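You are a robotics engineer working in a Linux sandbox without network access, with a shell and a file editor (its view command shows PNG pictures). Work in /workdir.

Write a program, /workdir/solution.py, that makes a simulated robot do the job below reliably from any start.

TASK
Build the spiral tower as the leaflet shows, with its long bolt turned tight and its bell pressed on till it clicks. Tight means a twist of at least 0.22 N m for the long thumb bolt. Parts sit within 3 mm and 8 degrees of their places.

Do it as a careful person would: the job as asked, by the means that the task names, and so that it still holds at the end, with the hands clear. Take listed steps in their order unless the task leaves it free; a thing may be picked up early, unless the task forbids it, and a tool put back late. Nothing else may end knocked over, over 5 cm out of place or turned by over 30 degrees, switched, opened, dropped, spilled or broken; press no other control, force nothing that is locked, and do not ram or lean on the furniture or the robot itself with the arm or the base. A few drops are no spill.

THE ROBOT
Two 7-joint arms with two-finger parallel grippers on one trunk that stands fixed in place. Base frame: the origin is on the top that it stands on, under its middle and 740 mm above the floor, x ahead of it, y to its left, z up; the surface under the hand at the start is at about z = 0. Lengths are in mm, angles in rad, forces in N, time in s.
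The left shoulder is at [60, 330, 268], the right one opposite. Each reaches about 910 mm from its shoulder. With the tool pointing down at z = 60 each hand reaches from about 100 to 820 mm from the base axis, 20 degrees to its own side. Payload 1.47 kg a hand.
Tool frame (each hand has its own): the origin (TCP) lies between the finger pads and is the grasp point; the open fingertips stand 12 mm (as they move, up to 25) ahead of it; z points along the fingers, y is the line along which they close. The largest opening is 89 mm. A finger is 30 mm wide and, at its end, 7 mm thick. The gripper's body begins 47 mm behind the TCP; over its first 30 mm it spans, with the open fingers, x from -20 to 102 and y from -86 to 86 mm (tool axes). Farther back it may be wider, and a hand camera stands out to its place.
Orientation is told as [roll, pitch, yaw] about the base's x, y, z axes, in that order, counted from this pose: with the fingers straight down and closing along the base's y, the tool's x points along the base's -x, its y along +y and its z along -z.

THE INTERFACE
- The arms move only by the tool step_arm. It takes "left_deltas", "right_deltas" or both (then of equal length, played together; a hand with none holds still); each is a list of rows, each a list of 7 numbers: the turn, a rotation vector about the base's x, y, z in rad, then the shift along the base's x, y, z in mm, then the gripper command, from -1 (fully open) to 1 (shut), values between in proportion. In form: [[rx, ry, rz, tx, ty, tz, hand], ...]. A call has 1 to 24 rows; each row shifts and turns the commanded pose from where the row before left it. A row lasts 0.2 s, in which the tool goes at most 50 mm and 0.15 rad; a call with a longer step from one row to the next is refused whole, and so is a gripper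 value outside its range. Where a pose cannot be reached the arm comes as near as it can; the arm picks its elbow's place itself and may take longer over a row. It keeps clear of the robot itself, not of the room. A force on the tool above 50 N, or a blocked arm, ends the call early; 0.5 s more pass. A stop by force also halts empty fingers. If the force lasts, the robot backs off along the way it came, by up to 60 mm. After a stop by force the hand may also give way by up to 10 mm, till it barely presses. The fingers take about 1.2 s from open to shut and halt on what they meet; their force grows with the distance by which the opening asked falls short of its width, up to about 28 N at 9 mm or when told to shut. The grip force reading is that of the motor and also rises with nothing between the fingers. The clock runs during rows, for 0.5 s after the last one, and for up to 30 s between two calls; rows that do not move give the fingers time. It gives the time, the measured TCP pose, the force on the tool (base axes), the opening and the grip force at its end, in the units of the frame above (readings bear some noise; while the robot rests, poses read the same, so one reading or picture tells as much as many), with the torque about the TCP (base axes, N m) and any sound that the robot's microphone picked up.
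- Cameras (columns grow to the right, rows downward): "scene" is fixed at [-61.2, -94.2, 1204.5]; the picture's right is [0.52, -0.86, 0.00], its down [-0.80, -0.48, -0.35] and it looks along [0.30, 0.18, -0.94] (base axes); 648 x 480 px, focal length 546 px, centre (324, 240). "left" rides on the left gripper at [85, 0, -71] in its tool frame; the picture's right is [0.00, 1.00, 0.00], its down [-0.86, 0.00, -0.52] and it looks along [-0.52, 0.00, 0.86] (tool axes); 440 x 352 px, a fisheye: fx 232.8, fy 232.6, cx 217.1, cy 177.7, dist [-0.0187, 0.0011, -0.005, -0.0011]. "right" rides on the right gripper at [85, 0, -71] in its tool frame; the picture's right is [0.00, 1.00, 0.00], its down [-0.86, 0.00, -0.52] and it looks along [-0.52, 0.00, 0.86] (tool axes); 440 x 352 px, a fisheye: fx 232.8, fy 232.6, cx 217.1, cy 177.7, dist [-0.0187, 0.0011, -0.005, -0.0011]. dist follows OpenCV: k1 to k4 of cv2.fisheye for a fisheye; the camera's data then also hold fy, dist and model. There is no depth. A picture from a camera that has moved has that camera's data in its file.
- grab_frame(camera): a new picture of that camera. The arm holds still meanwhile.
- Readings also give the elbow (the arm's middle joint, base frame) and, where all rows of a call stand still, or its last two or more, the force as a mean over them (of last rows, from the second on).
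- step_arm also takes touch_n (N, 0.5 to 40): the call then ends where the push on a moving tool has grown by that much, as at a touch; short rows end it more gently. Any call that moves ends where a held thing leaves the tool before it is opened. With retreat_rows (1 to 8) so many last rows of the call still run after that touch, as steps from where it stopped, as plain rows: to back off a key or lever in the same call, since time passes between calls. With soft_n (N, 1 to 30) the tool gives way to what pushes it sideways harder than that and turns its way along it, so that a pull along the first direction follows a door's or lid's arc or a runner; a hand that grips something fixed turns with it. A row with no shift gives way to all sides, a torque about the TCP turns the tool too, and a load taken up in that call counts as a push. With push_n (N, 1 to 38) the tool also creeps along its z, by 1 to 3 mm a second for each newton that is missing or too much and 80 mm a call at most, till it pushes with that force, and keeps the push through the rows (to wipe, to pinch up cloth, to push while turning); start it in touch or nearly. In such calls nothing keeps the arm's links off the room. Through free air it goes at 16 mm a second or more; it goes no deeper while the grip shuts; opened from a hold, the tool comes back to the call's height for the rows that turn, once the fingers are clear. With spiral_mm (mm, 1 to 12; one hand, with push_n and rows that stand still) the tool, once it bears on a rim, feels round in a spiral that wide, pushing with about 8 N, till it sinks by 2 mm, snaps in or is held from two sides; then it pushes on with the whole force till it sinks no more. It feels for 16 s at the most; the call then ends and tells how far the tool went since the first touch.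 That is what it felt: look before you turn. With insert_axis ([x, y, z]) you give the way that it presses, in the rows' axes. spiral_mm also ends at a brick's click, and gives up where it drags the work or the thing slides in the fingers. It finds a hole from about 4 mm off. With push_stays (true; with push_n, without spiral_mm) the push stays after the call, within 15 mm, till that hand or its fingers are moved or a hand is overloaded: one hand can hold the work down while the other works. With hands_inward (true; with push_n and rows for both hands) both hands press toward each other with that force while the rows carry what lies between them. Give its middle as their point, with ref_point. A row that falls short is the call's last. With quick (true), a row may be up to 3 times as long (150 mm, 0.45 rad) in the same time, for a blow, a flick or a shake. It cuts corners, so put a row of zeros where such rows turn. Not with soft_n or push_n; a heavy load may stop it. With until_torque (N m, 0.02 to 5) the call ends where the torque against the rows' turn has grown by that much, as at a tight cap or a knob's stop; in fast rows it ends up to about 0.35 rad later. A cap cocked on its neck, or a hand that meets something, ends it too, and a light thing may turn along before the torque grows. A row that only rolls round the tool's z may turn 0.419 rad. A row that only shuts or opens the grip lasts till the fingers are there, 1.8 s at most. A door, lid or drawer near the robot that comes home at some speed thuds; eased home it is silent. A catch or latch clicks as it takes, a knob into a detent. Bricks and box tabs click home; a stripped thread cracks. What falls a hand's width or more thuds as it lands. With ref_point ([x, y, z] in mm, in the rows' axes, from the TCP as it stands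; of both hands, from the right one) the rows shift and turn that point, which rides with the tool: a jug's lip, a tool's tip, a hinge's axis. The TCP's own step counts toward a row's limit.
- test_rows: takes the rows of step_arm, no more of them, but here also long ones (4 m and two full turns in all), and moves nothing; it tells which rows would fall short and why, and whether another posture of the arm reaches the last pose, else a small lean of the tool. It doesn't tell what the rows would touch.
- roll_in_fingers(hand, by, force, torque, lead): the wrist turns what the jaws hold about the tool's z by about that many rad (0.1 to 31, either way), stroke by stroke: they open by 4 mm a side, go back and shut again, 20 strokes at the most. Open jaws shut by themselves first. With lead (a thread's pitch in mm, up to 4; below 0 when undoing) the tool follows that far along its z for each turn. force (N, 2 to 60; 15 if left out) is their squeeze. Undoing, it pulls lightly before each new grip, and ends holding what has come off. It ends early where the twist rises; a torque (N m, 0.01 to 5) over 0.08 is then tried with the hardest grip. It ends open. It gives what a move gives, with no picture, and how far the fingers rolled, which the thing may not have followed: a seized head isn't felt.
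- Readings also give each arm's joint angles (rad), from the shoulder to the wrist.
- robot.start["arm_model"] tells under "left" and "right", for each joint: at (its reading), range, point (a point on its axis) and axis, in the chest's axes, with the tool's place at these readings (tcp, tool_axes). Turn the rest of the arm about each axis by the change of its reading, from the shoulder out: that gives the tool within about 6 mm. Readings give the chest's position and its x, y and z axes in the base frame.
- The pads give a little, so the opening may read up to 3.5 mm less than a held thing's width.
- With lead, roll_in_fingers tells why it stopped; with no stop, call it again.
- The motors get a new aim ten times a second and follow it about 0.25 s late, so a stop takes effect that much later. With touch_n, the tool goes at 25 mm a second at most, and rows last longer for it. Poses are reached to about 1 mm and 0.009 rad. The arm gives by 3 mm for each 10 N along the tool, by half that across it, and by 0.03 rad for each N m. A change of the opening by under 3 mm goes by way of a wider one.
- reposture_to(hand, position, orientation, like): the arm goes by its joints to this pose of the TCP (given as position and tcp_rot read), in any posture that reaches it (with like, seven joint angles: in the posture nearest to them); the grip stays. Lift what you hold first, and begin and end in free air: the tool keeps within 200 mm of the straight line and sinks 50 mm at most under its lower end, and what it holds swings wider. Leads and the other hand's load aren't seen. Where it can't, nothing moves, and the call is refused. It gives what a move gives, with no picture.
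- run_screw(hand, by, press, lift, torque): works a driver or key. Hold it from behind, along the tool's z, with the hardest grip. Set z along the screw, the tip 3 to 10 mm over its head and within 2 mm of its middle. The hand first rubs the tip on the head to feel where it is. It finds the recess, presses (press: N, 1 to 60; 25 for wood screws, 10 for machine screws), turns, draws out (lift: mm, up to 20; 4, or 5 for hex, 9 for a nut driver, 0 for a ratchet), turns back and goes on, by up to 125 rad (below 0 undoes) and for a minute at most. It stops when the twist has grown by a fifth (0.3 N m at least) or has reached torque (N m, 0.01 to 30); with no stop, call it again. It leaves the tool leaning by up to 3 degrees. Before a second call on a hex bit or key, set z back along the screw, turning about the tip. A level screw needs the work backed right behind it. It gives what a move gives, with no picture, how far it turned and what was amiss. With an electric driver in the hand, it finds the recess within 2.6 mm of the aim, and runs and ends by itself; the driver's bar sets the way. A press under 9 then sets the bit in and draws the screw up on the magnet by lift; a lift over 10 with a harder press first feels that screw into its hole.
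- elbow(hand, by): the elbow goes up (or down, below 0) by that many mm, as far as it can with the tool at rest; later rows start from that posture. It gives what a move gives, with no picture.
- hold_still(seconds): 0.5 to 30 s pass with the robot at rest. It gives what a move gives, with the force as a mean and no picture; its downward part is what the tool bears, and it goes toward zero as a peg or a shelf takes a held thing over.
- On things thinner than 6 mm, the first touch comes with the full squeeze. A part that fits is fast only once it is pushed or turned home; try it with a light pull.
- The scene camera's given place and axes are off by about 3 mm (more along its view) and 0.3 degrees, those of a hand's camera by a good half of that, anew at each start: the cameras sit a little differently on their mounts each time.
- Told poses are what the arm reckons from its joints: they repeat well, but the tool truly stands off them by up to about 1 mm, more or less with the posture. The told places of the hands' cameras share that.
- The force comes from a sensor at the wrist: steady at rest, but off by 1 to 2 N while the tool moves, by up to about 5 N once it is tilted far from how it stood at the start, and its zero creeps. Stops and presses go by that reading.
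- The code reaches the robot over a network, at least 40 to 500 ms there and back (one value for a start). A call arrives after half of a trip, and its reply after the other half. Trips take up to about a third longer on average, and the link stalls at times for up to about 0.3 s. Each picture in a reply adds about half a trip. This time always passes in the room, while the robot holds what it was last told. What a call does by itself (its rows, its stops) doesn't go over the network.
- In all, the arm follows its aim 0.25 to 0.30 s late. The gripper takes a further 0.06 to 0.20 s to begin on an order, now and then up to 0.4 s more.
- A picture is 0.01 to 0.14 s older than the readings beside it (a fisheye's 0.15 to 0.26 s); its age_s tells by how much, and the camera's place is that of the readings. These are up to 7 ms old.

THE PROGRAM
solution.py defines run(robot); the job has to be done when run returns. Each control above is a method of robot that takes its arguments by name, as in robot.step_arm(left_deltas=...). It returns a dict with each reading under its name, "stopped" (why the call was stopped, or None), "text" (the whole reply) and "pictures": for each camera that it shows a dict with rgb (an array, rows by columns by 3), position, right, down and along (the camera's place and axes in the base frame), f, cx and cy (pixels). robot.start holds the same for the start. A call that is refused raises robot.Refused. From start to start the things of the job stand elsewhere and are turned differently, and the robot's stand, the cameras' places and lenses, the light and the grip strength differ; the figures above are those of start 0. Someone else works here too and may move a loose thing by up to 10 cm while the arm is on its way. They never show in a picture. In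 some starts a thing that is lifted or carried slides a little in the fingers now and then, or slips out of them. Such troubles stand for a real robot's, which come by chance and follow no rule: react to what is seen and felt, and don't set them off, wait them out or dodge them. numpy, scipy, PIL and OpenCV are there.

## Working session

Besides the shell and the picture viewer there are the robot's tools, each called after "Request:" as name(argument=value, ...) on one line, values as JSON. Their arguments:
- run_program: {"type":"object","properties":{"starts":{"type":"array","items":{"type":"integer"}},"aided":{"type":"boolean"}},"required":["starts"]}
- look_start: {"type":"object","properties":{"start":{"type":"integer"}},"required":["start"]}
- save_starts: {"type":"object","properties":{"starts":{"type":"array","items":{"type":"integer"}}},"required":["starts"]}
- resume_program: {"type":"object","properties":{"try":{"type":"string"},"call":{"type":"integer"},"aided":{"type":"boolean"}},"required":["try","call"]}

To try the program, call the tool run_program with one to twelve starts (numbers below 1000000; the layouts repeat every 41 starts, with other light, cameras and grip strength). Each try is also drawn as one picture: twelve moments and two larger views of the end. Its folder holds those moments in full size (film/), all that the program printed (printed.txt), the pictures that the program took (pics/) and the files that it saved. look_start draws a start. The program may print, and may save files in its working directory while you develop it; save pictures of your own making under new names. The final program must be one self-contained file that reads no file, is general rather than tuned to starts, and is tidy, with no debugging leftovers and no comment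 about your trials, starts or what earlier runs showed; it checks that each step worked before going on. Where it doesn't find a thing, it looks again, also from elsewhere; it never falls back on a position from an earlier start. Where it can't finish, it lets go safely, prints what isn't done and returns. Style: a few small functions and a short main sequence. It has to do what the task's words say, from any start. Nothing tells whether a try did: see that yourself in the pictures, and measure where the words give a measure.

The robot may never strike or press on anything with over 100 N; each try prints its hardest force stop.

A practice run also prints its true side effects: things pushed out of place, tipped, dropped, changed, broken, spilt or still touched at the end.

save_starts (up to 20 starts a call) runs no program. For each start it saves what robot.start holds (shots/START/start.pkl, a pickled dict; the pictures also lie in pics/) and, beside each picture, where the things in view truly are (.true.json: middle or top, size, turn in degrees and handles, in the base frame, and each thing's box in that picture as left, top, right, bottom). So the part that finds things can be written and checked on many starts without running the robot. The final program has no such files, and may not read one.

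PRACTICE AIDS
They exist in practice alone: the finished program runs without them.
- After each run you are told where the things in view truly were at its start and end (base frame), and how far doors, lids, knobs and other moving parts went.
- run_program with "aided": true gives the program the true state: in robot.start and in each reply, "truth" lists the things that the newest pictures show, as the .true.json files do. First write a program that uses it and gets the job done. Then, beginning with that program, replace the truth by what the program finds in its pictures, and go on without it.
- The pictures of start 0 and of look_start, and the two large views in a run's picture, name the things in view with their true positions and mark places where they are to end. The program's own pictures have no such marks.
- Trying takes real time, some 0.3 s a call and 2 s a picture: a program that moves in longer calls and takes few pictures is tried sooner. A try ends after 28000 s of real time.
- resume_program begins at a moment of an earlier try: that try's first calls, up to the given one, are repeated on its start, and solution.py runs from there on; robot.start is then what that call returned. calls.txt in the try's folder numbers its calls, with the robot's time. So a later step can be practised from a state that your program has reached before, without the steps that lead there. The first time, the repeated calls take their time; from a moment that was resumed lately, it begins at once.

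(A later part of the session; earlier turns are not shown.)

```bash
cd /workdir; cat src/a_shapes.py src/b_parts.py
```

```text
import contextlib
import copy
import functools
import itertools
import re
from dataclasses import dataclass, replace
from typing import NamedTuple

import cv2
import numpy as np
from scipy.spatial import ConvexHull
from scipy.spatial.transform import Rotation

PI = np.pi
UP = np.array([0.0, 0.0, 1.0])


# ---------------------------------------------------------------- poses

def pose(x=0.0, y=0.0, z=0.0, yaw=0.0, pitch=0.0, roll=0.0):
    T = np.eye(4)
    T[:3, :3] = Rotation.from_euler("xyz", [roll, pitch, yaw]).as_matrix()
    T[:3, 3] = x, y, z
    return T


def inv(T):
    return np.linalg.inv(T)


def apply(T, points):
    return np.asarray(points) @ T[:3, :3].T + T[:3, 3]


def nudged(T, twist):
    """T shifted by twist[:3] and turned about its own origin by twist[3:], in base axes."""
    N = T.copy()
    N[:3, :3] = Rotation.from_rotvec(twist[3:]).as_matrix() @ T[:3, :3]
    N[:3, 3] += twist[:3]
    return N


def twist_between(A, B):
    return np.r_[B[:3, 3] - A[:3, 3], Rotation.from_matrix(B[:3, :3] @ A[:3, :3].T).as_rotvec()]


def raised(T, height):
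    return pose(z=height) @ T


def near(A, B, distance, angle):
    away = twist_between(A, B)
    return norm(away[:3]) < distance and norm(away[3:]) < angle


def at_least(T, level):
    return raised(T, max(0, level - T[2, 3]))


def wrap(angle):
    return (angle + PI) % (2 * PI) - PI


def heading(T):
    return np.arctan2(T[1, 0], T[0, 0])


def norm(v):
    return np.linalg.norm(v, axis=-1)


# ---------------------------------------------------------------- shapes

def loft(sections, closed=False):
    """Outward triangles of the solid through a row of equally long loops."""
    a = np.asarray(sections, float)
    b = np.roll(a, -1, 0)
    caps = []
    if not closed:
        caps = [[s[0], s[i], s[i + 1]] for s in (a[0][::-1], a[-1]) for i in range(1, len(s) - 1)]
        a, b = a[:-1], b[:-1]
    c, d = np.roll(a, -1, 1), np.roll(b, -1, 1)
    tris = np.concatenate([np.stack(t, 2).reshape(-1, 3, 3) for t in ((a, c, d), (a, d, b))]
                          + [np.reshape(caps, (-1, 3, 3))])
    return tris if np.linalg.det(tris).sum() > 0 else tris[:, ::-1]


def lathe(profile, sides=32, x=0.0, y=0.0):
    """The solid swept by a loop of (radius, height) about an upright axis."""
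    angles = PI / 2 + np.arange(sides) * 2 * PI / sides
    return loft([[(x + r * np.cos(a), y + r * np.sin(a), z) for r, z in profile] for a in angles], True)


def ring(inner, outer, z0, z1, **where):
    return lathe([(inner, z0), (outer, z0), (outer, z1), (inner, z1)], **where)


def box(x0, x1, y0, y1, z0, z1):
    return loft([[(x0, y0, z), (x1, y0, z), (x1, y1, z), (x0, y1, z)] for z in (z0, z1)])


class Shape:
    """Triangles, and points along the edges at which a picture can show a line."""

    def __init__(self, *solids, spacing=1.5):
        tris = np.concatenate(solids)
        normals = np.cross(tris[:, 1] - tris[:, 0], tris[:, 2] - tris[:, 0])
        keep = norm(normals) > 1e-6
        self.tris, self.normals = tris[keep], normals[keep] / norm(normals[keep])[:, None]
        self.corners = np.unique(self.tris.reshape(-1, 3).round(3), axis=0)
        faces, rows = {}, []
        for tri, normal in zip(self.tris.round(3) + 0.0, self.normals):
            for a, b in zip(tri, np.roll(tri, 1, 0)):
                faces[(*a, *b)] = normal
        for ends, left in faces.items():
            right = faces.get(ends[3:] + ends[:3])
            if right is not None and ends[:3] < ends[3:] and left @ right < 0.998:
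                a, b = np.reshape(ends, (2, 3))
                count = max(1, round(norm(b - a) / spacing))
                rows += [(a + (b - a) * (i + 0.5) / count, (b - a) / norm(b - a), left, right)
                         for i in range(count)]
        self.points, self.tangents, self.left, self.right = np.swapaxes(rows, 0, 1)
        self.sharp = np.sum(self.left * self.right, 1) < 0.8


# ---------------------------------------------------------------- the parts

def hexed(profile, hexagonal):
    """Like lathe, but the loop's first points sweep hexagons, whose flats face along x."""
    sections = []
    for i in range(24):
        angle, swell = PI / 2 + i * PI / 12, 1 / np.cos((i % 4 - 2) * PI / 12)
        loop = [(r * swell if k < hexagonal else r, z) for k, (r, z) in enumerate(profile)]
        sections.append([(r * np.cos(angle), r * np.sin(angle), z) for r, z in loop])
    return loft(sections, True)


def boss(bore, z):
    return hexed([(11, z), (11, z + 4.7), (9.8, z + 5.9), (bore + 1.2, z + 5.9), (bore, z + 4.7), (bore, z)], 3)


def hub(bore, radius, height):
    """A bored cylinder with a socket for a boss underneath."""
    return hexed([(11.4, 6.3), (11.4, 0), (radius, 0), (radius, height), (bore, height), (bore, 6.3)], 2)


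def star(z0, z1):
    """The bolt's knob, with two of its six lobes along y."""
    outline = [(r, PI / 2 + i * PI / 3 + turn) for i in range(6) for r, turn in ((17, -0.085), (17, 0.085), (13.8, PI / 6))]
    return loft([[(0, 0, z) if axis else (r * np.cos(a), r * np.sin(a), z)
                  for axis, z in ((True, z0), (False, z0), (False, z1), (True, z1))] for r, a in outline], True)


def board(length, width, height, corner=8.0):
    outline = [(sx * (length / 2 - corner) + corner * np.cos(a), sy * (width / 2 - corner) + corner * np.sin(a))
               for k, (sx, sy) in enumerate([(1, 1), (-1, 1), (-1, -1), (1, -1)])
               for a in (k + np.linspace(0, 1, 5)) * PI / 2]
    return loft([[(x, y, z) for x, y in outline] for z in (0, height)])


def half_turn(r0, r1, z0, z1):
    """A strip that sinks by one ramp's height on its way round the -x side."""
    return loft([[(-r * np.sin(PI * t), r * np.cos(PI * t), z + RAMP_RISE * (1 - t))
                  for r, z in ((r0, z0), (r1, z0), (r1, z1), (r0, z1))] for t in np.linspace(0, 1, 19)])


def trough(y0, y1, z0, z1):
    """A strip that slopes along the chute."""
    return loft([[(x, y, z + fall) for y, z in ((y0, z0), (y1, z0), (y1, z1), (y0, z1))]
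                 for x, fall in ((-32.7, 0), (32.7, -4.8))])


def all_round(z, depth, width, count=12, fits=True):
    return [Grip((0, 0, z), PI * i / count, depth, width, fits) for i in range(count)]


def radial(radius, z, degrees, depth, width, fits=True):
    """Grips that close along a radius of the part."""
    return [Grip((radius * np.cos(a), radius * np.sin(a), z), a, depth, width, fits) for a in np.radians(degrees)]


class Grip(NamedTuple):
    """Where the pads meet a part: the middle of that line, the way they close, and half the line's length."""
    point: tuple
    angle: float
    depth: float
    width: float
    fits: bool = True   # false for a grip that only serves to move the part about


@dataclass(eq=False)
class Kind:
    name: str
    colour: str
    shape: Shape
    turns: int           # how often it looks the same in a full turn; 0 if its turn does not matter
    grips: list = ()
    socket: float = 6.0  # how deep it goes onto or into its seat
    coats: list = ()     # colour and triangles of each piece, if not all of one colour
    push: float = 14.0   # the force with which it is seated

    def __post_init__(self):
        self.coats = self.coats or [(self.colour, self.shape.tris)]


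RAMP_RISE, BOARD_TOP, TRAY_FLOOR, BOLT_LENGTH = 12.0, 22.0, 4.0, 141.0
TOWER, WELL = pose(-40, 13, BOARD_TOP), pose(60, -32, BOARD_TOP)
RING = pose(yaw=2 * PI / 3) @ pose(45)

BOARD = board(224, 156, BOARD_TOP)
BOSSES = np.concatenate([apply(TOWER, boss(2.6, 0)), box(-18.7, 0.7, -36.8, -27.2, BOARD_TOP, BOARD_TOP + 5),
                         apply(WELL, ring(4.7, 9.5, 0, 6))])
BASE = Kind("base", "wood", Shape(BOARD, BOSSES, spacing=2), 1, coats=[("wood", BOARD), ("black", BOSSES)])
DRUM = Kind("foot drum", "orange", Shape(hub(4.4, 20, 24), boss(4.4, 24)), 6, all_round(16, 8, 39.5))
CUP = Kind("catch cup", "white", Shape(
    lathe([(10, 0), (34.4, 0), (34.4, 15), (31.2, 15), (31.2, 3), (10, 3)], 48)), 0,
    all_round(9, 6, 68.5) + radial(31, 10, range(0, 360, 30), 5, 7, False))
CHUTE = Kind("chute", "orange", Shape(
    trough(-10.6, -8, 24, 34), trough(8, 10.6, 24, 34), trough(-9, 9, 24.2, 26.5), box(-19, 11, -10, 10, 0, 21)), 1,
    [Grip((-3, 0, 24), PI / 2, 9, 21), Grip((0, 0, 27), 0, 4, 65.4, False)])
GREEN = Kind("green ramp", "green", Shape(
    hub(4.4, 18, RAMP_RISE), boss(4.4, RAMP_RISE),
    half_turn(34.7, 37.2, 0.3, 10), half_turn(53.2, 55.3, 0.3, 10), half_turn(35.5, 54.5, 0.5, 2),
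    *[apply(pose(yaw=a), box(17, 35, -4.3, 4.3, 8.5, 11.9)) for a in (5 * PI / 6, 7 * PI / 6)]), 1,
    radial(18.6, 7, range(140, 221, 20), 5, 73.2) + all_round(14.6, 2.4, 22, 3) + radial(0, 7, (70, 90, 110), 5, 36, False)
    + radial(43.3, 16, (110, 130), 4, 24, False) + radial(43.3, 7, [250], 4, 24, False))
WHITE = replace(GREEN, name="white ramp", colour="white", coats=())
BRACKET = Kind("funnel bracket", "orange", Shape(
    hub(3.4, 17.1, 22), apply(RING, box(-30, -12, -8, 8, 17, 21.9)),
    apply(RING, lathe([(9.3, 16), (15, 16), (15, 22), (10.4, 22), (9.3, 20.9)]))), 1,
    all_round(15, 7, 34) + all_round(5, 5, 34, fits=False))
COLLAR = Kind("brass collar", "brass", Shape(ring(3.7, 13.3, 0, 8)), 0, all_round(4.5, 3.5, 26.3), 0, push=4)
SHAFT = lathe([(0, 0), (2, 0), (2.5, 1.5), (2.5, BOLT_LENGTH), (0, BOLT_LENGTH)], 16)
KNOB = np.concatenate([lathe([(0, BOLT_LENGTH), (6.6, BOLT_LENGTH), (6.6, 145), (0, 145)], 16), star(145, 158)])
BOLT = Kind("thumb bolt", "black", Shape(SHAFT, KNOB), 0,
            [Grip((0, 0, 151), PI / 2, 10, 33), *[Grip((0, 0, z), PI / 2, 7, 5, False) for z in (110, 90, 70, 45, 20)]], BOLT_LENGTH,
            [("black", KNOB), ("steel", SHAFT)], push=4)
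POST = Kind("bell post", "black", Shape(lathe(
    [(0, 0), (3.7, 0), (4.4, 0.8), (4.4, 12.7), (6.6, 12.7), (6.6, 35), (2.6, 35), (2.6, 42.3), (0, 42.3)], 24)), 0,
    all_round(28, 7, 13.5), 12.7, push=10)
FUNNEL = Kind("funnel", "white", Shape(
    lathe([(6.8, 0), (8.8, 0), (8.8, 8), (24.4, 23), (24.4, 32.3), (21, 32.3), (21, 24), (6.8, 9)])), 0,
    all_round(27.3, 5, 48.5), 8, [("white", ring(17, 24, 26, 32))], push=8)
BELL = Kind("bell", "brass", Shape(lathe(
    [(0, 7.7), (6.6, 7.7), (6.6, 15), (15.3, 5), (15.3, 0), (16.6, 0), (16.5, 5), (15.9, 9.5), (13.8, 13.5), (9.7, 17),
     (5.9, 18.5), (5.9, 29.5), (0, 29.5)])), 0, all_round(24.5, 5, 12.2), 7, push=34)
KINDS = [BASE, *[GREEN] * 4, *[WHITE] * 3, CUP, FUNNEL, DRUM, CHUTE, BRACKET, COLLAR, BELL, BOLT, POST]

LEAFLET_WIDTH, LEAFLET_LEAN = 400.0, 0.52
LEAFLET = np.concatenate([apply(pose(pitch=LEAFLET_LEAN), box(0, 5, -LEAFLET_WIDTH / 2, LEAFLET_WIDTH / 2, z, z + 15))
                          for z in range(0, 305, 15)])
TRAY = Kind("tray", "blue", Shape(
    box(-150, 150, -146, 146, 0, TRAY_FLOOR), *[box(x, x + 3, -146, 146, 0, 9) for x in (-150, 147)],
    *[box(-147, 147, y, y + 3, 0, 9) for y in (-146, 143)], spacing=4), 4)
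HOLDERS = np.concatenate([lathe([(0, 0), (r, 0), (r, top), (0, top)], 12, 99, y)
                          for y, r, top in ((104, 14, 11), (-40, 10, 15), (-106, 11, 42))])
COLUMNS = np.array([(60, -330), (60, 330)])
POSTS = [(0, 0, 48, 125), (-4, -6, 20, 600)] + [(x, y, r, top) for x, y in COLUMNS for r, top in ((65, 12), (51, 330))]
ROBOT = np.concatenate([lathe([(0, 0), (r, 0), (r, top), (0, top)], 16, x, y) for x, y, r, top in POSTS])


class Step(NamedTuple):
    """A part of the leaflet, the part that receives it, and its place in the base's frame."""
    kind: Kind
    onto: Kind
    place: np.ndarray


RAMPS = [DRUM, GREEN, WHITE, GREEN, WHITE, GREEN, WHITE, GREEN]
TOP = raised(TOWER, 24 + 7 * RAMP_RISE)
STEPS = [Step(DRUM, BASE, TOWER),
         Step(CUP, BASE, WELL),
         Step(CHUTE, BASE, pose(-4.6, -32, BOARD_TOP)),
         *[Step(RAMPS[i + 1], RAMPS[i], raised(TOWER, 24 + i * RAMP_RISE) @ pose(yaw=i * PI)) for i in range(7)],
         Step(BRACKET, GREEN, TOP),
         Step(COLLAR, BRACKET, raised(TOP, 22)),
         Step(BOLT, COLLAR, raised(TOP, 30 - BOLT_LENGTH)),
         Step(POST, BASE, raised(WELL, 6 - 12.7)),
         Step(FUNNEL, BRACKET, raised(TOP @ RING, 22 - 8.5)),
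         Step(BELL, POST, raised(WELL, 6 + 22.3 - 7.7))]
```

```bash
cd /workdir; cat src/c_vision.py src/d_find.py
```

```text
# ---------------------------------------------------------------- pictures

class View:
    """A picture from a hand's fisheye camera; hidden holds triangles that block its sight."""

    def __init__(self, picture, arm, hidden=()):
        self.lens, self.arm, self.hidden = picture, arm, list(hidden)
        self.told = np.eye(4)
        axes = np.column_stack([picture[k] for k in ("right", "down", "along")])
        self.told[:3, :3] = Rotation.from_matrix(axes).as_matrix()
        self.told[:3, 3] = picture["position"]
        self.frame = self.told @ arm.mount
        self.rgb = cv2.GaussianBlur(picture["rgb"].astype(np.float32), (0, 0), 0.6)
        self.tone = 40 * np.log(self.rgb + 40)
        gy, gx = np.gradient(self.tone, axis=(0, 1))
        xx, xy, yy = (cv2.GaussianBlur((a * b).sum(2), (0, 0), 0.7) for a, b in ((gx, gx), (gx, gy), (gy, gy)))
        self.grain = np.dstack([xx - yy, 2 * xy]) / (xx + yy + 4)[..., None]

    @property
    def eye(self):
        return self.frame[:3, 3]

    def project(self, points):
        p = (points - self.eye) @ self.frame[:3, :3]
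        r = np.maximum(norm(p[..., :2]), 1e-9)
        angle = np.minimum(np.arctan2(r, p[..., 2]), 1.3)
        bent = angle * np.polyval([*self.lens["dist"][::-1], 1], angle ** 2)
        scale = (bent / r)[..., None] * (self.lens["f"], self.lens["fy"])
        return p[..., :2] * scale + (self.lens["cx"], self.lens["cy"])

    def shows(self, pixels):
        off = pixels - (self.lens["cx"], self.lens["cy"])
        return (norm(off) < 222) & np.all((pixels > 3) & (pixels < np.array(self.rgb.shape[1::-1]) - 4), -1)

    def covered(self, points, tris):
        """Which of the points lie behind one of the triangles."""
        tris = tris - self.eye
        tris = tris[np.linalg.det(tris) < -1e-3]
        rays = (points - self.eye) * (1 - 0.6 / norm(points - self.eye))[:, None]
        a, b, c = np.linalg.inv(tris).transpose(2, 0, 1).astype(np.float32) @ rays.T.astype(np.float32)
        return ((a > 0) & (b > 0) & (c > 0) & (a + b + c > 1)).any(0)

    def edges(self, shape, T):
        """Indices of the shape's edge points that can be seen when it stands at T."""
        rays = shape.points - apply(inv(T), self.eye)
        left, right = np.sum(rays * shape.left, 1) < 0, np.sum(rays * shape.right, 1) < 0
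        index = np.flatnonzero((left ^ right) | (left & shape.sharp))
        index = index[self.shows(self.project(apply(T, shape.points[index])))]
        for tris in [*self.hidden, apply(T, shape.tris)]:
            index = index[~self.covered(apply(T, shape.points[index]), tris)]
        return index

    def across(self, shape, T, index):
        """Pixels of edge points, and the picture's unit vectors across those edges."""
        pixels = self.project(apply(T, shape.points[index]))
        along = self.project(apply(T, shape.points[index] + 0.5 * shape.tangents[index])) - pixels
        return pixels, along[:, ::-1] * (1, -1) / np.maximum(norm(along), 1e-6)[:, None]

    def agreement(self, pixels, normals):
        """Mean over edge points of how clearly the picture shows a line of their direction (up to 1)."""
        grain = cv2.remap(self.grain, pixels.astype(np.float32), None, cv2.INTER_LINEAR)
        nx, ny = normals.T
        return np.sum(grain[..., 0] * (nx * nx - ny * ny) + grain[..., 1] * 2 * nx * ny, -1) / (len(nx) + 10)

    def gaps(self, pixels, normals, reach):
        """How far across each edge the picture's own line lies, and the weight that it deserves."""
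        steps = np.arange(-reach - 1, reach + 1.01, 0.5)
        spots = pixels[:, None] + steps[:, None] * normals[:, None]
        along = (normals[:, ::-1] * (1, -1))[:, None]
        tone = sum(cv2.remap(self.tone, (spots + k * along).astype(np.float32), None, cv2.INTER_CUBIC)
                   for k in (-1, 0, 1)) / 3
        slope = norm(tone[:, 2:] - tone[:, :-2])
        before, peak, after = slope[:, :-2], slope[:, 1:-1], slope[:, 2:]
        clear = peak ** 2 / (peak ** 2 + 4.0) * ((peak >= before) & (peak > after))
        gap = steps[2:-2] + 0.25 * (before - after) / np.minimum(before - 2 * peak + after, -1e-6)
        best = np.arange(len(pixels)), np.argmax(clear * np.exp(-2 * (steps[2:-2] / reach) ** 2), 1)
        gap = np.clip(gap[best], -reach, reach)
        return gap, clear[best] / (1 + (gap / (0.35 * reach)) ** 2) ** 2

    def equations(self, shape, T, reach):
        """For each visible edge point: its place, pixels moved per mm of shift, gap and weight."""
        index = self.edges(shape, T)
        if not len(index):
            return np.zeros((0, 3)), np.zeros((0, 3)), np.zeros(0), np.zeros(0)
        points = apply(T, shape.points[index])
        pixels, normals = self.across(shape, T, index)
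        slope = np.stack([np.sum((self.project(points + 0.1 * e) - pixels) * normals, 1) / 0.1
                          for e in np.eye(3)], 1)
        return (points, slope, *self.gaps(pixels, normals, reach))


def match(view, shape, T):
    """How well the picture shows the shape at T, from about 0 to 1."""
    index = view.edges(shape, T)
    if not len(index):
        return 0.0
    pixels, normals = view.across(shape, T, index)
    return view.agreement(pixels[None], normals)[0]


def shuffle(view, shape, T, span, turn, frame=None):
    """The best pose on a grid of shifts in a frame's xy plane and of turns about its z; by default a level frame."""
    frame = pose(*T[:3, 3]) if frame is None else frame
    shifts = np.array(list(itertools.product(np.linspace(-span, span, 15), repeat=2))) @ frame[:3, :2].T
    size = norm(apply(inv(frame) @ T, shape.corners)[:, :2]).max()
    steps, best = int(np.ceil(turn * max(size, 25) / 2.5)), (-1, T)
    for angle in np.linspace(-turn, turn, 2 * steps + 1):
        turned = frame @ pose(yaw=angle) @ inv(frame) @ T
        index = view.edges(shape, turned)
        if len(index):
            pixels = view.project(apply(turned, shape.points[index]) + shifts[:, None])
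            scores = view.agreement(pixels, view.across(shape, turned, index)[1])
            best = max(best, (scores.max(), pose(*shifts[scores.argmax()]) @ turned), key=lambda option: option[0])
    return best[1]


def refine(views, shape, T, doubt, reaches=(4, 3, 3, 2, 2, 2)):
    """The pose at which the shape's edges lie on the pictures' lines; doubt tells how far off T may be."""
    expected, stiffness = T, np.diag(1 / np.square(doubt))
    for reach in reaches:
        H, b = stiffness.copy(), stiffness @ twist_between(T, expected)
        for view in views:
            points, slope, gap, weight = view.equations(shape, T, reach)
            J = np.c_[slope, np.cross(points - T[:3, 3], slope)]
            H += J.T @ (J * weight[:, None])
            b += J.T @ (weight * gap)
        T = nudged(T, np.linalg.solve(H, b))
    return T


def evidence(views, shape, T):
    """The length of edge that the pictures bear out, less that which they do not."""
    return sum((match(view, shape, T) - 0.25) * len(view.edges(shape, T)) for view in views)


def best_fit(views, shape, poses, possible):
    """The possible pose that the views bear out best, sought by shaking and refining the better of these."""
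    shake, best = np.random.default_rng(0), []
    spread = np.repeat([4, min(0.15, 8 / norm(shape.corners).max())], 3)
    for keep in (4, 2, 1, 1):
        fits = [refine(views, shape, T, 2 * spread, (8, 6, 5, 4, 3, 2, 2)) for T in poses]
        best += [(evidence(views, shape, T) if possible(T) else -np.inf, T) for T in fits]
        best = sorted(best, key=lambda fit: -fit[0])[:keep]
        poses = [nudged(T, shake.normal(size=6) * spread) for _, T in best for _ in range(12 // keep)]
    return best[0][1]


def calibrate(views, shape, T):
    """How a camera really sits on its hand, and where the shape lies, from views all round it."""
    doubt = np.array([30, 30, 0.5, 1e-3, 1e-3, 0.3, 3, 3, 3, 0.007, 0.007, 0.007])
    total = np.zeros(12)
    for reach in (10, 8, 8, 6, 6, 4, 3, 3, 2, 2):
        H, b = np.diag(1 / doubt ** 2), -total / doubt ** 2
        for view in views:
            view.frame = view.told @ nudged(np.eye(4), total[6:])
            points, slope, gap, weight = view.equations(shape, T, reach)
            axes = view.frame[:3, :3]
            J = np.c_[slope, np.cross(points - T[:3, 3], slope),
                      -slope @ axes, -np.cross(points - view.eye, slope) @ axes]
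            H += J.T @ (J * weight[:, None])
            b += J.T @ (weight * gap)
        step = np.linalg.solve(H, b)
        T, total = nudged(T, step[:6]), total + step
    return nudged(np.eye(4), total[6:]), T


# ---------------------------------------------------------------- finding things from above

CELL, MAP_LEVEL = 2.0, 8.0
MAP_CORNER, MAP_SIZE = np.array([-200.0, -1100.0]), np.array([1200, 2100])
PLACES = np.dstack([*np.indices((MAP_SIZE / CELL).astype(int)), np.ones((MAP_SIZE / CELL).astype(int))])
PLACES = PLACES * (CELL, CELL, MAP_LEVEL) + (*MAP_CORNER, 0)


def fill(canvas, polygons, values):
    for polygon, value in zip(np.round(np.asarray(polygons)[..., ::-1] * 8).astype(np.int32), values):
        cv2.fillConvexPoly(canvas, polygon, value, cv2.LINE_8, 3)
    return canvas


def square(size):
    return np.ones((int(size) // 2 * 2 + 1,) * 2, np.uint8)


def median(light, size):
    return cv2.medianBlur((light * 45).astype(np.uint8), size) / 45


def ramp_up(value, low, high):
    return np.clip((value - low) / (high - low), 0, 1)


def overlap(sure, outline):
    """Shared area of a colour and an outline over their joint area, counted near the outline."""
    shared = np.sum(sure * outline)
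    return shared / (outline.sum() + np.sum(sure * cv2.dilate(outline, square(9))) - shared)


class Plan:
    """A view laid flat on the table, with how surely each cell shows each colour."""

    def __init__(self, view):
        self.view = view
        coarse, size = PLACES[1::3, 1::3], PLACES.shape[1::-1]
        pixels, steep = view.project(coarse), (view.eye[2] - MAP_LEVEL) / norm(coarse - view.eye)
        seen = view.shows(pixels) & (steep > 0.45)
        for tris in view.hidden:
            seen[seen] = ~view.covered(coarse[seen], tris)
        pixels, self.steep, seen = (cv2.resize(layer.astype(np.float32), size) for layer in (pixels, steep, seen))
        self.seen = cv2.erode(seen, square(3)) > 0.99
        r, g, b = np.log(cv2.remap(view.rgb, pixels, None, cv2.INTER_LINEAR) + 8).transpose(2, 0, 1)
        self.warmth, self.light = r - b, (r + g + b) / 3
        self.colours = {name: np.float16(sure * self.seen) for name, sure in self.sort(r - b, g - (r + b) / 2).items()}

    def sort(self, warm, green):
        grey = ramp_up(warm, -0.4, -0.2) * ramp_up(warm, 0.45, 0.3) * ramp_up(green, 0.3, 0.15)
        table = self.seen & (grey > 0.9)
        table = table if table.sum() > 500 else self.seen
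        tint = warm - np.quantile(warm[table], 0.3)
        table = table & (tint < 0.06)
        ground = median(np.where(table, self.light, np.median(self.light[table])), 71)
        around, near = median(self.light, 27), median(self.light, 9)
        gold = ramp_up(green - 0.13 * warm, 0.02, 0.06) * ramp_up(warm, 0.1, 0.3) * ramp_up(green - warm, 0.1, -0.1)
        orange = np.maximum(ramp_up(warm, 0.75, 0.95), ramp_up(warm, 0.25, 0.5) * ramp_up(green, 0.03, -0.02))
        return {"green": ramp_up(green, 0.4, 0.7) * ramp_up(green - warm, 0, 0.2),
                "blue": ramp_up(warm, -0.3, -0.45) * ramp_up(green, 0.3, 0.15),
                "brass": cv2.dilate(gold, square(3)) * 0.7 + 0.3 * gold,
                "orange": orange * (1 - gold),
                "wood": ramp_up(warm, 0.25, 0.4) * ramp_up(warm, 1.1, 0.95) * ramp_up(green, 0.25, 0.18),
                "white": grey * ramp_up(self.light - ground + 2 * np.clip(tint, -0.05, 0.12), 0.1, 0.35),
                "black": ramp_up(around - self.light, 0.4, 0.75) * ramp_up(abs(warm), 0.65, 0.4) * (green < 0.3),
                "steel": ramp_up(abs(self.light - near), 0.05, 0.25) * ramp_up(warm, -0.55, -0.35) * (warm < 0.3)}

    def cast(self, points):
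        """The cells at which these points appear."""
        eye = self.view.eye
        flat = eye[:2] + (points[..., :2] - eye[:2]) * (eye[2] - MAP_LEVEL) / (eye[2] - points[..., 2:])
        return (flat - MAP_CORNER) / CELL

    def outline(self, tris, corner, size):
        """The share of each cell of a window that the triangles cover."""
        tris = tris[np.linalg.det(tris - self.view.eye) < 0]
        fine = fill(np.zeros(np.multiply(size, 3), np.uint8), (self.cast(tris) - corner) * 3 + 1, itertools.repeat(1))
        return cv2.resize(fine.astype(np.float32), tuple(size[::-1]), interpolation=cv2.INTER_AREA)

    def without(self, parts, only=None):
        """A copy in which these parts, or only their pieces of one colour, have no colour."""
        taken = np.zeros(self.seen.shape, np.uint8)
        for part in parts:
            for colour, tris in part.kind.coats:
                if only in (None, colour):
                    fill(taken, self.cast(apply(part.T, tris)), itertools.repeat(1))
        free, rest = cv2.dilate(taken, square(5)) == 0, copy.copy(self)
        rest.colours = {name: sure * free for name, sure in self.colours.items()}
        return rest

    def blobs(self, colour, least):
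        """Middle and half size of each patch of a colour that has at least so many cells."""
        mask = cv2.morphologyEx((self.colours[colour] > 0.5).astype(np.uint8), cv2.MORPH_CLOSE, square(3))
        stats = cv2.connectedComponentsWithStats(mask)[2][1:]
        return [(np.array([top + h // 2, left + w // 2]), max(w, h) // 2)
                for left, top, w, h, area in stats if area > max(least, 17)]

    def best_pose(self, kind, rest, middle, half):
        """The pose near a patch at which a part explains most of its colour, and how well (0 to 1)."""
        eye, anchor = self.view.eye, apply(rest, kind.coats[0][1].reshape(-1, 3))
        anchor = (anchor.min(0) + anchor.max(0)) / 2
        spot = eye[:2] + (middle * CELL + MAP_CORNER - eye[:2]) * (eye[2] - anchor[2]) / (eye[2] - MAP_LEVEL)
        centred = pose(-anchor[0], -anchor[1]) @ rest
        size = norm(apply(centred, kind.shape.corners)[:, :2]).max()
        span = 2 * PI / (kind.turns or 1) if kind.turns or abs(rest[2, 2]) < 0.99 else 0
        best, slack = (-np.inf, 0.0, rest), half // 2 + 4
        for yaw in np.linspace(0, span, int(span * size / 6) + 1, endpoint=False):
            T = pose(*spot, 0, yaw) @ centred
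            cells = self.cast(apply(T, kind.shape.corners))
            corner = np.floor(cells.min(0)).astype(int) - 4
            extent = np.ceil(cells.max(0)).astype(int) + 5 - corner
            if np.any(corner < slack) or np.any(corner + extent + slack > self.seen.shape):
                continue
            window = tuple(slice(c - slack, c + e + slack) for c, e in zip(corner, extent))
            layers = [(self.colours[colour][window], self.outline(apply(T, tris), corner, extent))
                      for colour, tris in kind.coats]
            gain = sum(cv2.matchTemplate((sure - 0.4 * self.seen[window]).astype(np.float32), outline, cv2.TM_CCORR)
                       for sure, outline in layers)
            if gain.max() > best[0]:
                i, j = np.unravel_index(gain.argmax(), gain.shape)
                share = np.prod([overlap(sure[i:i + extent[0], j:j + extent[1]], outline) for sure, outline in layers])
                best = gain.max(), share ** (1 / len(layers)), pose((i - slack) * CELL, (j - slack) * CELL) @ T
        return best[1:]

    def sightings(self, kind, heights, fallen):
        """(overlap, part) for each place at which a part of this kind could lie; a fallen one in any way, on anything."""
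        least = 0.1 * np.prod(np.sort(np.ptp(kind.coats[0][1].reshape(-1, 3), axis=0))[1:]) / CELL ** 2
        found, plan = [], self
        for _ in range(2):
            for middle, half in plan.blobs(kind.colour, least):
                point = PLACES[tuple(middle)]
                levels, top = [heights.floor(point) * (kind not in (BASE, TRAY))], heights.met(self.view.eye, point)
                levels += [top] * bool(fallen and 40 < top < 200)
                for rest, level in itertools.product(resting_poses(kind)[:None if fallen else 1], levels):
                    share, T = plan.best_pose(kind, raised(rest, level), middle, half)
                    if share > 0.3:
                        found.append((share, Part(kind, T)))
            plan = self.without([part for _, part in found])
        return found


def border(plans, axis, start, end):
    """The clearest long straight line on the bare table between two places on a base axis, or None."""
    steps = []
    for plan in plans:
        busy = ~plan.seen | (sum(plan.colours[c] for c in ("blue", "green", "orange")) > 0.3)
        bare = (cv2.dilate(busy.astype(np.uint8), square(11)) == 0) & (PLACES[..., 0] > 150)
        bare &= (PLACES[..., 0] < 650) if axis else (abs(PLACES[..., 1]) < 800)
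        shade = np.stack([plan.light, 3 * plan.warmth])
        step = np.roll(shade, 2, axis + 1) - np.roll(shade, -2, axis + 1)
        middle = np.ma.median(np.ma.array(step, mask=np.stack([~bare] * 2)), 2 - axis)
        steps.append(abs(middle.filled(0)).sum(0) * (bare.sum(1 - axis) > 60))
    places = np.arange(len(steps[0])) * CELL + MAP_CORNER[axis]
    score = np.max(steps, 0) * ((places - start) * (places - end) < 0)
    lines = places[score > max(0.15, 0.5 * score.max())]
    return min(lines, key=lambda line: abs(line - start), default=None)


def find_leaflet(plans):
    """Where the lower edge of the leaflet stands: the broad pale patch at the far side of the table."""
    paper = sum(p.colours["white"] * p.steep for p in plans) / (sum(p.seen * p.steep for p in plans) + 1e-6)
    half = int(LEAFLET_WIDTH / 2 / CELL)
    pattern = np.full((30, 2 * half + 40), -1, np.float32)
    pattern[15:, 20:-20] = 1
    score = cv2.filter2D(paper.astype(np.float32), -1, pattern)
    score *= (abs(PLACES[..., 0] - 520) < 110) & (abs(PLACES[..., 1]) < 400)
    return pose(*PLACES[np.unravel_index(score.argmax(), score.shape)][:2])


@functools.lru_cache(None)
def resting_poses(kind):
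    """The ways in which a part can lie on a level surface, the usual one first."""
    volumes = np.linalg.det(kind.shape.tris)
    middle = volumes @ kind.shape.tris.sum(1) / 4 / volumes.sum()
    faces = ConvexHull(kind.shape.corners).equations
    heights = -faces[:, :3] @ middle - faces[:, 3]
    downs = [] if kind is BOLT else [-UP]
    for down, height in sorted(zip(faces[:, :3], heights), key=lambda face: face[1]):
        stable = np.all(faces[:, :3] @ (middle + height * down) + faces[:, 3] < 0.01)
        if kind.turns != 1:
            down = np.array([-norm(down[:2]), 0, down[2]])
        if stable and all(down @ other < 0.85 for other in downs):
            downs.append(down)
    return [grounded(kind, pose(pitch=-np.arccos(np.clip(-z, -1, 1))) @ pose(yaw=PI - np.arctan2(y, x - 1e-9)))
            for x, y, z in downs]


def grounded(kind, T, level=0.0):
    """The pose, raised or lowered until the part's lowest point is at this level."""
    return raised(T, level - apply(T, kind.shape.corners)[:, 2].min())


def unspun(kind, T):
    """The same pose told more plainly: a round part on its side has its x up, and the collar is never upside down."""
    T = T @ pose(z=8, roll=PI) if kind is COLLAR and T[2, 2] < 0 else T
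    return T @ pose(yaw=np.arctan2(T[2, 1], T[2, 0])) if not kind.turns and abs(T[2, 2]) < 0.9 else T


def lies_as_usual(kind, T):
    return resting_poses(kind)[0][2, :3] @ T[2, :3] > 0.98


class Part:
    """A thing on the bench and what is known of it."""

    def __init__(self, kind, T, lost=False):
        self.kind, self.T, self.lost = kind, T, lost
        self.step = None                 # the step of the leaflet that it fills
        self.tried = []                  # the moves by which it has been reached for
        self.held = self.origin = None   # its pose in the hand, and where it was picked up
        self.width = self.clarity = 0.0  # the hand's opening, and how well it matched its picture then

    @property
    def tris(self):
        return apply(self.T, self.kind.shape.tris)

    @property
    def middle(self):
        return apply(self.T, self.kind.shape.corners.min(0) / 2 + self.kind.shape.corners.max(0) / 2)

    def turned_round(self):
        return pose(*self.middle, PI) @ pose(*-self.middle) @ self.T

    def overlaps(self, other):
        a, b = (cv2.convexHull(p.tris.reshape(-1, 3)[:, :2].astype(np.float32)) for p in (self, other))
        return cv2.intersectConvexConvex(a, b)[0] > 0.6 * min(cv2.contourArea(a), cv2.contourArea(b))


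def polish(view, kind, T, span=5):
    """A rough pose, shifted and turned on the level until it fits the picture's lines."""
    turn = 0.02 if kind in (BASE, BOLT, TRAY) else 0.12 * bool(kind.turns or T[2, 2] < 0.9)
    return refine([view], kind.shape, shuffle(view, kind.shape, T, span, turn), [3, 3, 0.05, 1e-3, 1e-3, 0.1])


def spot(plans, kinds, known, heights, fallen=False):
    """Parts of the wanted kinds (one entry each) that the plans show apart from the known ones, the surest first."""
    found, wanted = [], list(kinds)
    for colour in dict.fromkeys(kind.colour for kind in wanted):
        options = []
        for plan in (plan.without(known + found, colour if fallen else None) for plan in plans):
            for kind in dict.fromkeys(kind for kind in wanted if kind.colour == colour):
                for share, part in plan.sightings(kind, heights, fallen):
                    if heights.walls.enclose(part.middle):
                        part.T = polish(plan.view, kind, part.T)
                        options.append((share * match(plan.view, kind.shape, part.T), part))
        note(colour, [(p.kind.name[:7], *map(int, p.middle), int(q*100)) for q, p in sorted(options, key=lambda o: -o[0])[:6] if q > .08])  # DEV
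        for quality, part in sorted(options, key=lambda option: -option[0]):
            taken = any(other.kind.colour == colour and part.overlaps(other) for other in found)
            if quality > (0.06 if fallen else 0.13) and part.kind in wanted and not taken:
                wanted.remove(part.kind)
                found.append(part)
    return found
```

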